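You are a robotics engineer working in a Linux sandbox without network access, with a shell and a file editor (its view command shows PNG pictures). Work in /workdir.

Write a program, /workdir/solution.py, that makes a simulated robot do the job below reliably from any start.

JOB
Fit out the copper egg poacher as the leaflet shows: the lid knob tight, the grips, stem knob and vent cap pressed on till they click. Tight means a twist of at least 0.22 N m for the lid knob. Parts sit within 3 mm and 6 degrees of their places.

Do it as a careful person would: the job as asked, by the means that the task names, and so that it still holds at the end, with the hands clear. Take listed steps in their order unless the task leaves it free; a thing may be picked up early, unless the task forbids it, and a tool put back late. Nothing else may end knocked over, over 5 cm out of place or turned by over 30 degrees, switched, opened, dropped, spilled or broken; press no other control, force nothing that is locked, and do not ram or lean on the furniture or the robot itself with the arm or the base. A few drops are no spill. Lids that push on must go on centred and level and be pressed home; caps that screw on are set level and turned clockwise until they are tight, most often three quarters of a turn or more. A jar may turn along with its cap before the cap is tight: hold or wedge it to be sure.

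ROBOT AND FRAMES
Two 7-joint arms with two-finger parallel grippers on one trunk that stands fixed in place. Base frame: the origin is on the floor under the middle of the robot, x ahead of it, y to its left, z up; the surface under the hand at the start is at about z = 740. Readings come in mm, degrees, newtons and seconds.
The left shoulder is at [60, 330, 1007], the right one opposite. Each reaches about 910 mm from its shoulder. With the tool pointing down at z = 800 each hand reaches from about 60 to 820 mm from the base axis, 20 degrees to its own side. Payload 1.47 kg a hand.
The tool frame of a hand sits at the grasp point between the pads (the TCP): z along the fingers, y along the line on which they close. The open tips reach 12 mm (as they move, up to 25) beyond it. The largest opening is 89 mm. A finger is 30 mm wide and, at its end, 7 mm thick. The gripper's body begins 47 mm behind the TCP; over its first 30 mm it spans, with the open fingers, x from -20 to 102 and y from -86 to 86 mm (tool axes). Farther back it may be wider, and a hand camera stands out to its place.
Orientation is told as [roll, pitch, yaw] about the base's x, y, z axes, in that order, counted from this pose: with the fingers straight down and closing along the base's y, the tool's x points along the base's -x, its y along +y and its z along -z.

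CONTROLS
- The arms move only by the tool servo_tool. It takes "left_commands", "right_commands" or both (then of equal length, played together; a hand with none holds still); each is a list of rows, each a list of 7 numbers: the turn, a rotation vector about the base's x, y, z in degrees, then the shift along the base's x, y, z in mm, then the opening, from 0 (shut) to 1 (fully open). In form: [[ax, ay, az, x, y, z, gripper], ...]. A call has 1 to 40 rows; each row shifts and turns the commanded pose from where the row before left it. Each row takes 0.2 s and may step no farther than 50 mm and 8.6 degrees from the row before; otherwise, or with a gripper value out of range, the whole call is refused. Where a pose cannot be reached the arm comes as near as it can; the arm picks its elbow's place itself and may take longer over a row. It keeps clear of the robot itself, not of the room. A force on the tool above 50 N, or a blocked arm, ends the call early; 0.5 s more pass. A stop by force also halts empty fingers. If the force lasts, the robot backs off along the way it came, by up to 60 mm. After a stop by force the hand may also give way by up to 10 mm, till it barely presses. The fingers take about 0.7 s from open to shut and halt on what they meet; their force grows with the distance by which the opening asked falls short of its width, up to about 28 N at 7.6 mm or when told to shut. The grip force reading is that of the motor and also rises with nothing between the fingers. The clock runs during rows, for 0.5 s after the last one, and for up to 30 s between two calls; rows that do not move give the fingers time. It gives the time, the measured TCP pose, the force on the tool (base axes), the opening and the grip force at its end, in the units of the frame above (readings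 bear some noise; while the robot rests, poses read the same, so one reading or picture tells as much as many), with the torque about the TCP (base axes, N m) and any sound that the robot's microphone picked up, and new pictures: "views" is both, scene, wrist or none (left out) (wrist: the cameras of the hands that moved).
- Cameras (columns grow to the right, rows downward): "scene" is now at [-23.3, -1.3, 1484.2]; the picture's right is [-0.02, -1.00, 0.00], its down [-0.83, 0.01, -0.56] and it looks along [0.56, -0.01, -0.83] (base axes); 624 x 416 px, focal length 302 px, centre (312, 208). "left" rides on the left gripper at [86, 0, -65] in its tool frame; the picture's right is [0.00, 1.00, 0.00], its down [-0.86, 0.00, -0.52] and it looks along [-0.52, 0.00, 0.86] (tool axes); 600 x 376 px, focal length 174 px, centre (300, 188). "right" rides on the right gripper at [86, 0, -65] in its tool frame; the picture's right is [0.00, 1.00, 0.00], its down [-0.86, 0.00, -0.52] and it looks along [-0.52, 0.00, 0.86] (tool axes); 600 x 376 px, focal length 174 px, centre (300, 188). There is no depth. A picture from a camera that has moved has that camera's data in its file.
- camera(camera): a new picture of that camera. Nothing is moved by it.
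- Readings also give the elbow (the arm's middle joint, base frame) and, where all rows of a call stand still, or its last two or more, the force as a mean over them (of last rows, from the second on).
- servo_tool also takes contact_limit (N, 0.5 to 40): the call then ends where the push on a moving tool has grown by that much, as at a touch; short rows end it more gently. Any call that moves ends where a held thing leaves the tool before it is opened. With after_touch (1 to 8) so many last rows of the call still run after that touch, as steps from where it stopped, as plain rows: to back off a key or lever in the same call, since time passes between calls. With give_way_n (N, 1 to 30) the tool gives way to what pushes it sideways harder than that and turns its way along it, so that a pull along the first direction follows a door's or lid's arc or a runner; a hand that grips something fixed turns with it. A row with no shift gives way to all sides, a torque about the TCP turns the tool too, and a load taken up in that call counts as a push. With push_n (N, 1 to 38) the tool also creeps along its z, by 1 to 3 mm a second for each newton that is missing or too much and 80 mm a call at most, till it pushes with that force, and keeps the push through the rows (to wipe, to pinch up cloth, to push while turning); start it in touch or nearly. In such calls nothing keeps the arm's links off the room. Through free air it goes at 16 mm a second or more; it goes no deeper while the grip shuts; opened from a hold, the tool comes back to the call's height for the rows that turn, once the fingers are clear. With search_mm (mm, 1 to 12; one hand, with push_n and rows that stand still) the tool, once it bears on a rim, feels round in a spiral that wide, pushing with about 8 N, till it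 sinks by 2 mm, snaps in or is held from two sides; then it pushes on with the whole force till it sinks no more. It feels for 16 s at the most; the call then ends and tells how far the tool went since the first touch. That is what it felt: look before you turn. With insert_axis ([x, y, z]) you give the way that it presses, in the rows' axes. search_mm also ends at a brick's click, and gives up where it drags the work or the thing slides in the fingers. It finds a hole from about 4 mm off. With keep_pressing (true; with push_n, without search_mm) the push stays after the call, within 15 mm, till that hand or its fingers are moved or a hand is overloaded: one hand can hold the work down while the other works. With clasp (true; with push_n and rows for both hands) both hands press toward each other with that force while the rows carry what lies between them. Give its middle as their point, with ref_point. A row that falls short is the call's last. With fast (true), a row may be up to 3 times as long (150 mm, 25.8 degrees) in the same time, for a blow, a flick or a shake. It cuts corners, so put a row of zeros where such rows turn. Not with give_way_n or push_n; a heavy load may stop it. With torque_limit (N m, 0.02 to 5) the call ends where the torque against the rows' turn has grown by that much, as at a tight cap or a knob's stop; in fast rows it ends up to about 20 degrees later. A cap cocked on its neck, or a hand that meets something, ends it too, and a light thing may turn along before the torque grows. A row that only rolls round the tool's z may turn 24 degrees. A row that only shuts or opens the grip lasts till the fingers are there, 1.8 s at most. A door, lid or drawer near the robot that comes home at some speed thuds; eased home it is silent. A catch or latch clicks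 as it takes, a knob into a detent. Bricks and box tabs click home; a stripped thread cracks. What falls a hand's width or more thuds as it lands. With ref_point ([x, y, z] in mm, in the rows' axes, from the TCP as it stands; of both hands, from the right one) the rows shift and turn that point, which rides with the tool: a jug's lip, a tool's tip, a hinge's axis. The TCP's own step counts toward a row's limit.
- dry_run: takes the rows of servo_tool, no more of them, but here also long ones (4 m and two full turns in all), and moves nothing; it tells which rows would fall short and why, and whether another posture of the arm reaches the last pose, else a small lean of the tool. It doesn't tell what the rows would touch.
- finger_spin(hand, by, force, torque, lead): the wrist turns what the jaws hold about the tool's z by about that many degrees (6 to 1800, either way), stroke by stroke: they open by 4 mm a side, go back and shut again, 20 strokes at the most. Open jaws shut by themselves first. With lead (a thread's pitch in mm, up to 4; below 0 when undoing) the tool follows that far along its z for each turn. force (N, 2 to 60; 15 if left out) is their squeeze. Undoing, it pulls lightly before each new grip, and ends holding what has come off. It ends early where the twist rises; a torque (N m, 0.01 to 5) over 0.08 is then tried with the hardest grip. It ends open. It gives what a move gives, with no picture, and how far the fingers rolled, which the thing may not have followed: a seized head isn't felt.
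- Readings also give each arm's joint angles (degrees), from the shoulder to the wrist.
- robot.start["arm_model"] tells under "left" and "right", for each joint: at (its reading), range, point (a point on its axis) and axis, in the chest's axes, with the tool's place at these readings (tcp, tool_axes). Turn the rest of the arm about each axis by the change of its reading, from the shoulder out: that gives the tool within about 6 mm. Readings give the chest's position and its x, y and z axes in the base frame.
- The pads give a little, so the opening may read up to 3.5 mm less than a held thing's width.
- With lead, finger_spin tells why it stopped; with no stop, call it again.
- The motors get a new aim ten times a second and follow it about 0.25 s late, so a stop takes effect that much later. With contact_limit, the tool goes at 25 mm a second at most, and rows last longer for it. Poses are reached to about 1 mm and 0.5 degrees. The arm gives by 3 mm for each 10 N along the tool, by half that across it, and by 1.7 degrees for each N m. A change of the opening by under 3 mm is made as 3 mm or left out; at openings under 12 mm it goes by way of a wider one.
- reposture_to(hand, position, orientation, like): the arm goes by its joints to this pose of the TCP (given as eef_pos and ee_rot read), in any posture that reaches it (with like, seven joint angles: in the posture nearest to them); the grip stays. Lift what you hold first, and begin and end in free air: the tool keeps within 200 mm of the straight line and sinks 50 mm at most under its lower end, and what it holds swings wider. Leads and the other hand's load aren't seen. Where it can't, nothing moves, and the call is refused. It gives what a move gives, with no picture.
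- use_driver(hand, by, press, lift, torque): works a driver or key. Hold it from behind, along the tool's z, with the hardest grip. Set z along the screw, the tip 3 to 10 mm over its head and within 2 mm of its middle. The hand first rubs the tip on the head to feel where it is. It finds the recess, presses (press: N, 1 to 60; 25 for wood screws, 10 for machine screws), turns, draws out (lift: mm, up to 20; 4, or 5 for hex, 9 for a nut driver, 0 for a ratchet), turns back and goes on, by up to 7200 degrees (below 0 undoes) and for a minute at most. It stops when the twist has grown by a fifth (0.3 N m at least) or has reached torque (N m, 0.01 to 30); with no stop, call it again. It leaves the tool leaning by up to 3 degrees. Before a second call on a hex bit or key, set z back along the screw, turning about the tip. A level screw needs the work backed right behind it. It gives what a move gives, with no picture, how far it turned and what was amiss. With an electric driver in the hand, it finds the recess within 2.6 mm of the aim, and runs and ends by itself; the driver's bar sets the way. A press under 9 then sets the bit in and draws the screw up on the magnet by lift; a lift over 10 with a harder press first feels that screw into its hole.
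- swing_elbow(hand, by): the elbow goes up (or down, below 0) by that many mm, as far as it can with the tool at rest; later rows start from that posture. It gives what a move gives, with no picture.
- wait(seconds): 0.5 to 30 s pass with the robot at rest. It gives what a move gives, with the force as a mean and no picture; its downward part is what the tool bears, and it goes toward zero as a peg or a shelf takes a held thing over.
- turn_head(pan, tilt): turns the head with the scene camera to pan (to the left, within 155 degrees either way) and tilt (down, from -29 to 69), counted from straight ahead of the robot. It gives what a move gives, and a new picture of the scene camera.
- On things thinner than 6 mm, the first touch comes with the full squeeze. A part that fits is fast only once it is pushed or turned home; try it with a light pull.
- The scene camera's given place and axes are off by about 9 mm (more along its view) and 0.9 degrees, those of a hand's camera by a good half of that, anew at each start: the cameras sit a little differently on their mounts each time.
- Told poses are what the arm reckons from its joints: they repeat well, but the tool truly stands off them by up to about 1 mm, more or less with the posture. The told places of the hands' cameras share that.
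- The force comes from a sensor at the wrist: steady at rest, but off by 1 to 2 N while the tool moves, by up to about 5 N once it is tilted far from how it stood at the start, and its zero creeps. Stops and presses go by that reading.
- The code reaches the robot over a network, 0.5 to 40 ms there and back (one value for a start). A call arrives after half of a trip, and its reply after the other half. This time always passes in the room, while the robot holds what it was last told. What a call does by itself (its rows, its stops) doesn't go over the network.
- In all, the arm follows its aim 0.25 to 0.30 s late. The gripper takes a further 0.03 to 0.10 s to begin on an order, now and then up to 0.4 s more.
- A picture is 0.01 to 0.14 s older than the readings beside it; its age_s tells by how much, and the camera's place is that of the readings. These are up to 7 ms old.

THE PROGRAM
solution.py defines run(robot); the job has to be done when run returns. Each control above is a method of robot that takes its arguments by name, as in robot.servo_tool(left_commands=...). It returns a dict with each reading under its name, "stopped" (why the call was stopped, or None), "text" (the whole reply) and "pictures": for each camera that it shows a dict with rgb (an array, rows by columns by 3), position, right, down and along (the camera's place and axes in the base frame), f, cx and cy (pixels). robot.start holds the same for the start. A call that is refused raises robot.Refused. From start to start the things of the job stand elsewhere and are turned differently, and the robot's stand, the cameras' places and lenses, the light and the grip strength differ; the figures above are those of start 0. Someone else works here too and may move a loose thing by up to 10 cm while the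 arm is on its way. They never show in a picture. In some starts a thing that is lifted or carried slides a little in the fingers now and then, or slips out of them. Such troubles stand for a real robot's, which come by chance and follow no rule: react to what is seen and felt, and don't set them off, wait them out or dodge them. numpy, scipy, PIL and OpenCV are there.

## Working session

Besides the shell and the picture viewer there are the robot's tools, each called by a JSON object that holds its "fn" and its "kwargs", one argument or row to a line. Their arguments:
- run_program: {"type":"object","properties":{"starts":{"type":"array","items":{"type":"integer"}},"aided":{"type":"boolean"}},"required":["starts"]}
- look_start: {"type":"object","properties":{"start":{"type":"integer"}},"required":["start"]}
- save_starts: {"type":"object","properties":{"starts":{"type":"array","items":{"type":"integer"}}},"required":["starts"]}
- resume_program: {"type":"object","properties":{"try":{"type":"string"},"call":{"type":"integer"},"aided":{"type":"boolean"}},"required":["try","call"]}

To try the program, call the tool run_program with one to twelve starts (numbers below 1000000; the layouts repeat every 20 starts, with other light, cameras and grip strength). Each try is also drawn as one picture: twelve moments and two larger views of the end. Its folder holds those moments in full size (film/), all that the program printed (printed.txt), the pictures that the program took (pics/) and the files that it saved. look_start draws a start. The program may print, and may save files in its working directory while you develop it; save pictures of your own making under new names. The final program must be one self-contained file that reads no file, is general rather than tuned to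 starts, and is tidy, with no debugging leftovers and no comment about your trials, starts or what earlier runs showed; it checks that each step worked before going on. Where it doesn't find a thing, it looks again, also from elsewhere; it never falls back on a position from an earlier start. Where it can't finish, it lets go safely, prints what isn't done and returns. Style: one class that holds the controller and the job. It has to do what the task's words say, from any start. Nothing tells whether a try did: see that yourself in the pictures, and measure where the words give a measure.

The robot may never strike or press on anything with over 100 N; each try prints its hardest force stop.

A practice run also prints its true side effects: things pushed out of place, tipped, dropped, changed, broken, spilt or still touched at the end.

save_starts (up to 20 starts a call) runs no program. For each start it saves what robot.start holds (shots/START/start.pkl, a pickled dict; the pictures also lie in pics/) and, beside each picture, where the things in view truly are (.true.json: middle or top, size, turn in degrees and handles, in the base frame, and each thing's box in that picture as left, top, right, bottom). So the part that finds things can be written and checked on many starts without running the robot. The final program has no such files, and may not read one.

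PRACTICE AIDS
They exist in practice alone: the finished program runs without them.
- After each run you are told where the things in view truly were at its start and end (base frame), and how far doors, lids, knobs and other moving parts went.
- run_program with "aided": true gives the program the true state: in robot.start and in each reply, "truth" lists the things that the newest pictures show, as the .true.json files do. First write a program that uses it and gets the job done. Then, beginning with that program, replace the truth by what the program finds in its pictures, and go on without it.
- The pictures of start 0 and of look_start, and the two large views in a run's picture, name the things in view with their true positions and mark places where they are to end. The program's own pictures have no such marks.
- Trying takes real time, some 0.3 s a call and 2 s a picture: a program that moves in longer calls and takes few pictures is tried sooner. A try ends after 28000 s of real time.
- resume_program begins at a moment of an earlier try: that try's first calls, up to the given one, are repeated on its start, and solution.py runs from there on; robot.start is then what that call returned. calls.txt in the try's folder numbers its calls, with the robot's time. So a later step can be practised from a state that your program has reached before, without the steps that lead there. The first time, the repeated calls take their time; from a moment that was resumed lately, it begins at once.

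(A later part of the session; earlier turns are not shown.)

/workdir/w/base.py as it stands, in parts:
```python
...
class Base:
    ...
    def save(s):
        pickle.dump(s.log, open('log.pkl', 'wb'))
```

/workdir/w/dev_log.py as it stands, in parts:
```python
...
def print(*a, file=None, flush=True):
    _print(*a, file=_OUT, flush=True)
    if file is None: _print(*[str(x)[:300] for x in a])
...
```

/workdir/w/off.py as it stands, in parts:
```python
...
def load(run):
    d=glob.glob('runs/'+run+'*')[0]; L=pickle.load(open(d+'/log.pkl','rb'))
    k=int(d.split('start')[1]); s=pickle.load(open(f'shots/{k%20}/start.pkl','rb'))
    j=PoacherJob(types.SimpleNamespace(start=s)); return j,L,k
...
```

View /workdir/runs/080_start299/film.png

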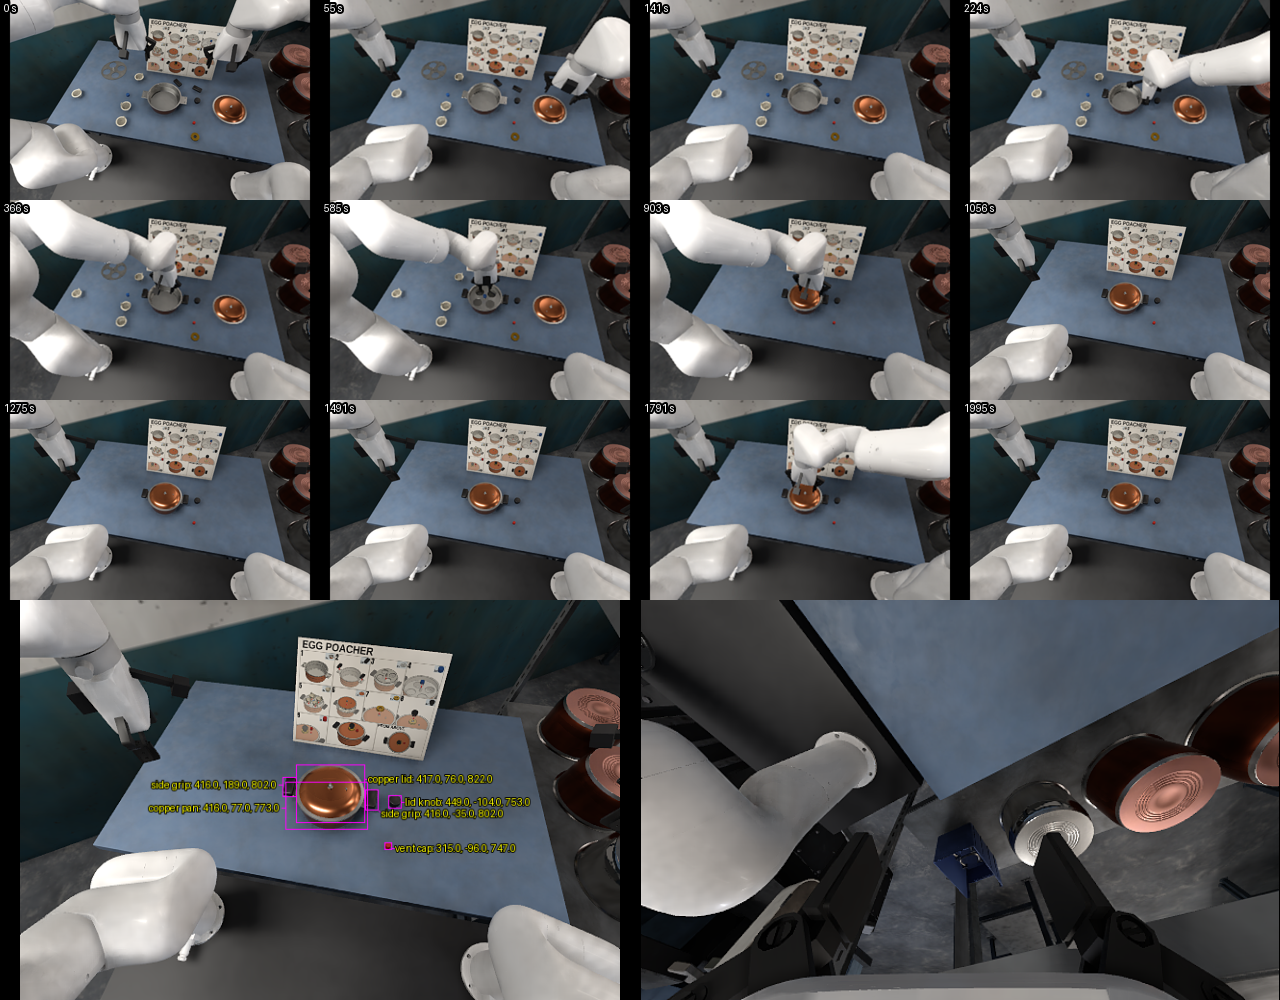

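View /workdir/w/ends.png

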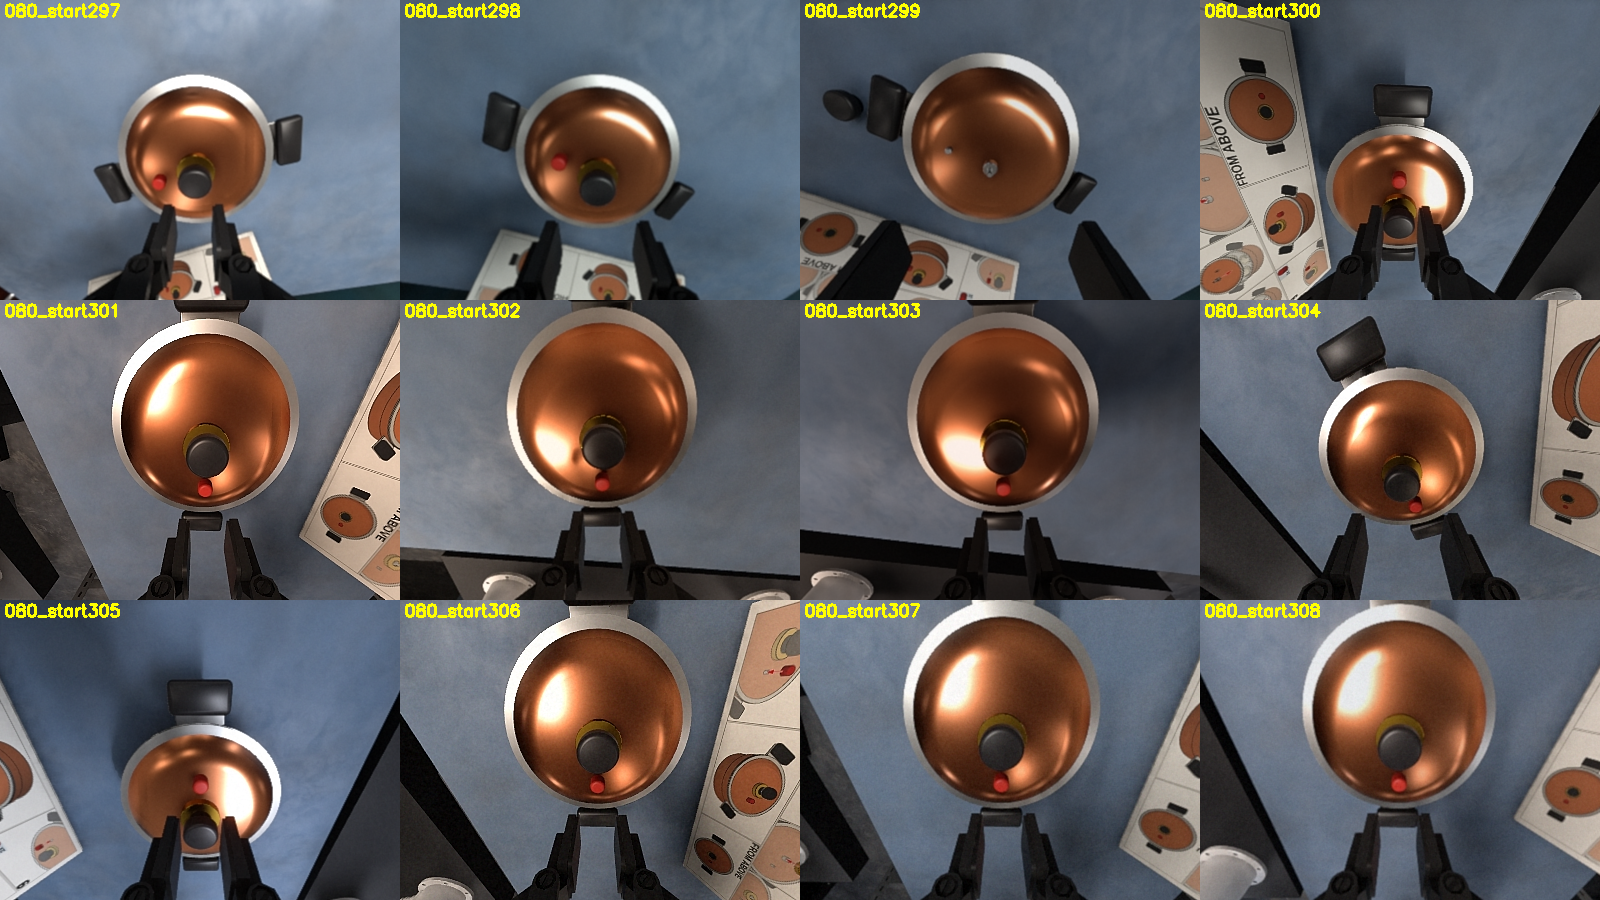

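```bash
cd /workdir; d=runs/080_start299; awk '$2>895 && $2<990' $d/calls.txt | tr '\n' ';'; echo; python3 - <<'E'
import glob,json,os
d='runs/080_start299'
T={int(l.split()[0]):float(l.split()[1]) for l in open(d+'/calls.txt') if l[0].isdigit()}
for f in sorted(glob.glob(d+'/pics/*.json'),key=lambda f:int(os.path.basename(f).split('_')[0])):
    n=int(os.path.basename(f).split('_')[0])
    if 895<T.get(n,0)<990: print(os.path.basename(f),T[n],json.load(open(f))['position'])
E
```

```text
420 895.3 s reposture_to;421 895.3 s camera;422 897.9 s reposture_to;423 897.9 s camera;424 900.5 s reposture_to;425 900.5 s camera;426 903.1 s reposture_to;427 903.1 s camera;428 905.0 s reposture_to;429 905.0 s camera;430 907.6 s reposture_to;431 907.6 s camera;432 910.2 s reposture_to;433 910.2 s camera;434 912.8 s reposture_to;435 912.8 s camera;436 914.5 s reposture_to;437 914.5 s camera;438 917.7 s reposture_to;439 917.7 s camera;440 921.0 s reposture_to;441 921.0 s camera;442 923.2 s reposture_to;443 924.4 s servo_tool;444 926.4 s reposture_to;445 926.4 s camera;446 929.0 s reposture_to;447 929.0 s camera;448 931.6 s reposture_to;449 931.6 s camera;450 934.2 s reposture_to;451 934.2 s camera;452 936.7 s reposture_to;453 936.7 s camera;454 940.7 s reposture_to;455 940.7 s camera;456 943.9 s reposture_to;457 943.9 s camera;458 946.4 s reposture_to;459 948.7 s reposture_to;460 948.7 s camera;461 953.0 s reposture_to;462 953.0 s camera;463 956.8 s reposture_to;464 956.8 s camera;465 959.9 s reposture_to;466 959.9 s camera;467 962.5 s reposture_to;468 962.5 s camera;469 965.1 s reposture_to;470 965.1 s camera;471 967.7 s reposture_to;472 967.7 s camera;473 969.4 s reposture_to;474 969.4 s camera;475 972.5 s reposture_to;476 972.6 s camera;477 975.8 s reposture_to;478 975.8 s camera;479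 977.6 s reposture_to;480 981.9 s reposture_to;481 981.9 s camera;482 984.4 s reposture_to;483 984.4 s camera;484 987.0 s reposture_to;485 987.0 s camera;486 989.6 s reposture_to;487 989.6 s camera;
420_right.json 895.3 [321.1, 172.1, 948.5]
422_right.json 897.9 [441.8, 49.6, 948.8]
424_right.json 900.5 [465.6, 6.6, 948.8]
427_right.json 903.1 [364.5, 145.7, 948.5]
430_right.json 907.6 [358.0, -239.4, 923.2]
432_right.json 910.2 [519.0, -283.2, 923.6]
438_right.json 917.7 [364.3, 145.5, 937.4]
443_right.json 924.4 [466.6, 7.0, 984.3]
445_right.json 926.4 [364.1, 144.9, 983.9]
448_right.json 931.6 [374.1, -0.1, 983.9]
450_right.json 934.2 [457.3, 150.7, 983.8]
453_right.json 936.7 [166.0, -148.9, 888.4]
455_right.json 940.7 [284.7, -30.9, 888.7]
465_left.json 959.9 [330.4, 75.8, 983.7]
467_left.json 962.5 [502.7, 76.5, 983.5]
469_left.json 965.1 [401.5, 132.5, 969.4]
471_left.json 967.7 [472.0, 32.3, 969.5]
473_left.json 969.4 [371.9, -38.0, 969.7]
476_left.json 972.6 [301.9, 62.6, 969.7]
478_left.json 975.8 [305.1, 301.8, 1064.5]
480_left.json 981.9 [426.0, 317.2, 1064.4]
482_left.json 984.4 [410.3, 437.9, 1064.4]
484_left.json 987.0 [288.9, 422.2, 1064.5]
486_left.json 989.6 [398.1, 162.3, 994.8]
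```

```bash
cd /workdir; d=runs/080_start299; awk '$1>385 && $1<424' $d/calls.txt | tr '\n' ';'; echo; python3 - <<'E'
from PIL import Image, ImageDraw
import glob,os,json
d='runs/080_start299/pics/'
F=sorted(glob.glob(d+'*.png'),key=lambda f:int(os.path.basename(f).split('_')[0]))
F=[f for f in F if 452<int(os.path.basename(f).split('_')[0])<479][:9]
im=Image.new('RGB',(1500,939))
for i,f in enumerate(F):
    p=Image.open(f).convert('RGB').resize((500,313)); ImageDraw.Draw(p).text((4,4),os.path.basename(f),fill=(255,255,0)); im.paste(p,((i%3)*500,(i//3)*313))
im.save('w/m299.png')
E
```

```text
386 819.6 s reposture_to;387 825.0 s servo_tool;388 826.2 s servo_tool;389 830.8 s servo_tool;390 832.1 s servo_tool;391 832.1 s camera;392 837.6 s servo_tool;393 839.2 s servo_tool;394 840.4 s servo_tool;395 844.8 s reposture_to;396 844.8 s camera;397 849.1 s reposture_to;398 849.2 s camera;399 855.9 s reposture_to;400 855.9 s camera;401 860.3 s reposture_to;402 860.3 s camera;403 862.2 s servo_tool;404 865.9 s reposture_to;405 865.9 s camera;406 869.7 s reposture_to;407 869.7 s camera;408 871.1 s reposture_to;409 875.5 s servo_tool;410 877.0 s servo_tool;411 879.5 s servo_tool;412 880.6 s servo_tool;413 881.8 s servo_tool;414 883.2 s servo_tool;415 885.3 s reposture_to;416 887.6 s reposture_to;417 887.7 s camera;418 892.0 s reposture_to;419 892.0 s camera;420 895.3 s reposture_to;421 895.3 s camera;422 897.9 s reposture_to;423 897.9 s camera;
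```

View /workdir/w/m299.png

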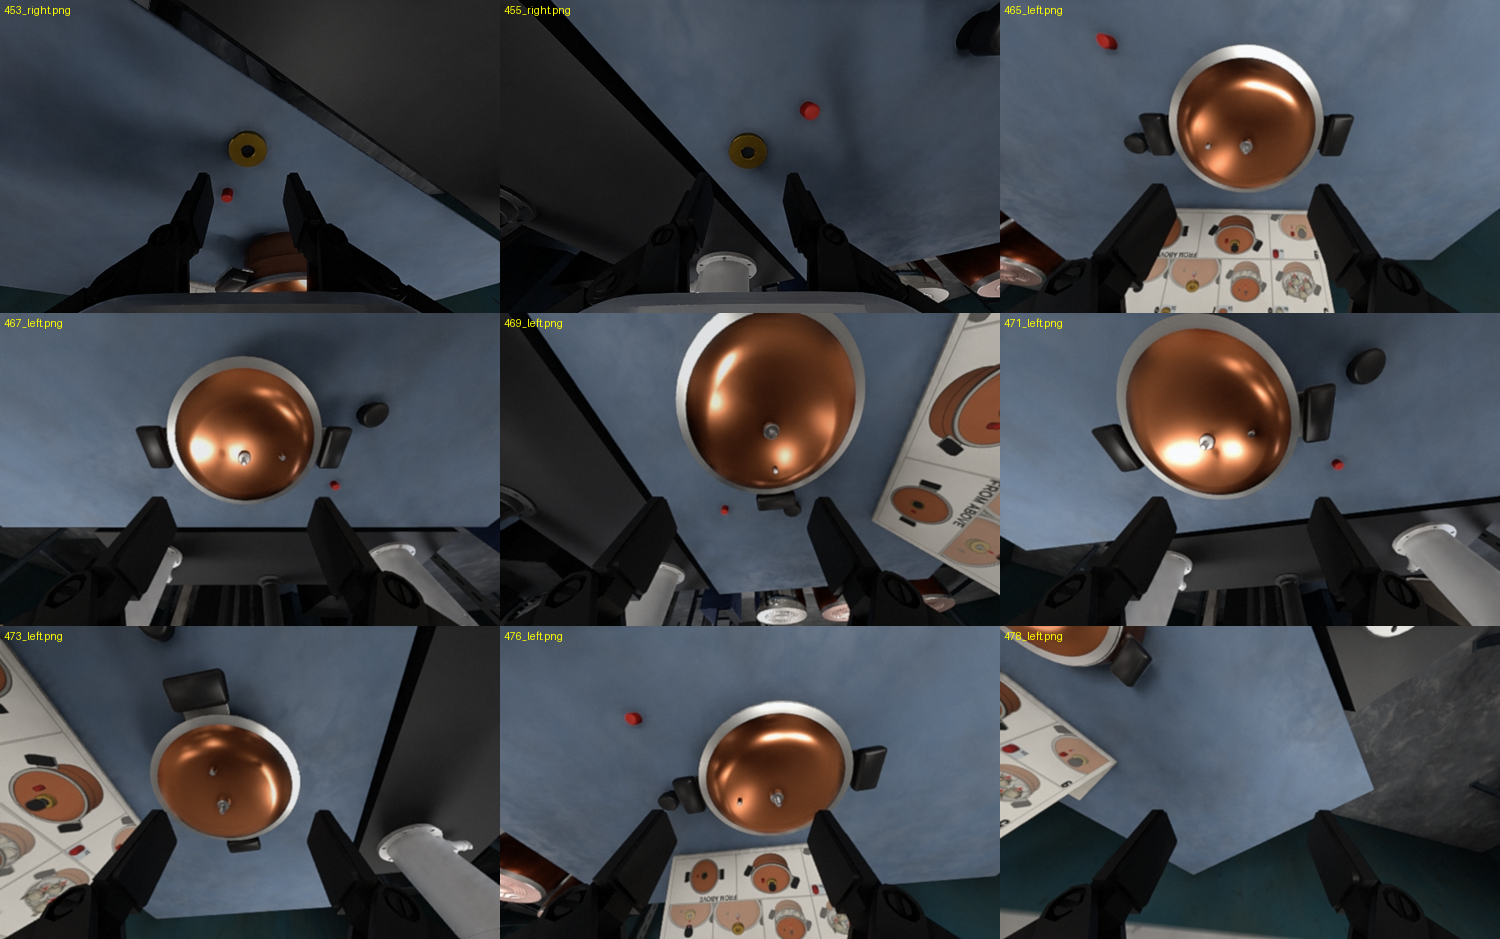

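```bash
cd /workdir; cmp solution.py runs/080_start308/solution.py && cmp solution.py runs/079_start286/solution.py && echo identical; grep -c '^class ' solution.py; grep -nE '^(import|from) ' solution.py; grep -nE '\bopen\(|pickle|np\.load|imread|imwrite|truth' solution.py; grep -nE '#' solution.py | grep -v -- '-----' | head; awk 'length>120' solution.py | wc -l; cat runs/079_*/printed.txt runs/080_*/printed.txt | sort | uniq -c | sort -rn
```

```text
identical
1
7:import contextlib
8:import itertools
9:import math
10:from types import SimpleNamespace as Record
12:import cv2
13:import numpy as np
14:from scipy.ndimage import gaussian_filter1d, map_coordinates
15:from scipy.spatial.transform import Rotation
0
     23 the poacher is fitted out
     11 setback: the collar is nowhere to be seen
      2 setback: the rack slipped out of the left hand
      2 setback: the lid slipped out of the right hand
      1 setback: there is no clear way for the right hand
      1 setback: there is no clear way for the left hand
      1 setback: the side grip slipped out of the left hand
      1 setback: the side grip doesn't go in
      1 setback: the right hand missed the side grip
      1 setback: the lid knob slipped out of the right hand
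      1 setback: the left hand missed the rack
      1 setback: the collar slipped out of the right hand
      1 not fitted: 1 x collar, 1 x lid knob, 1 x vent cap
```

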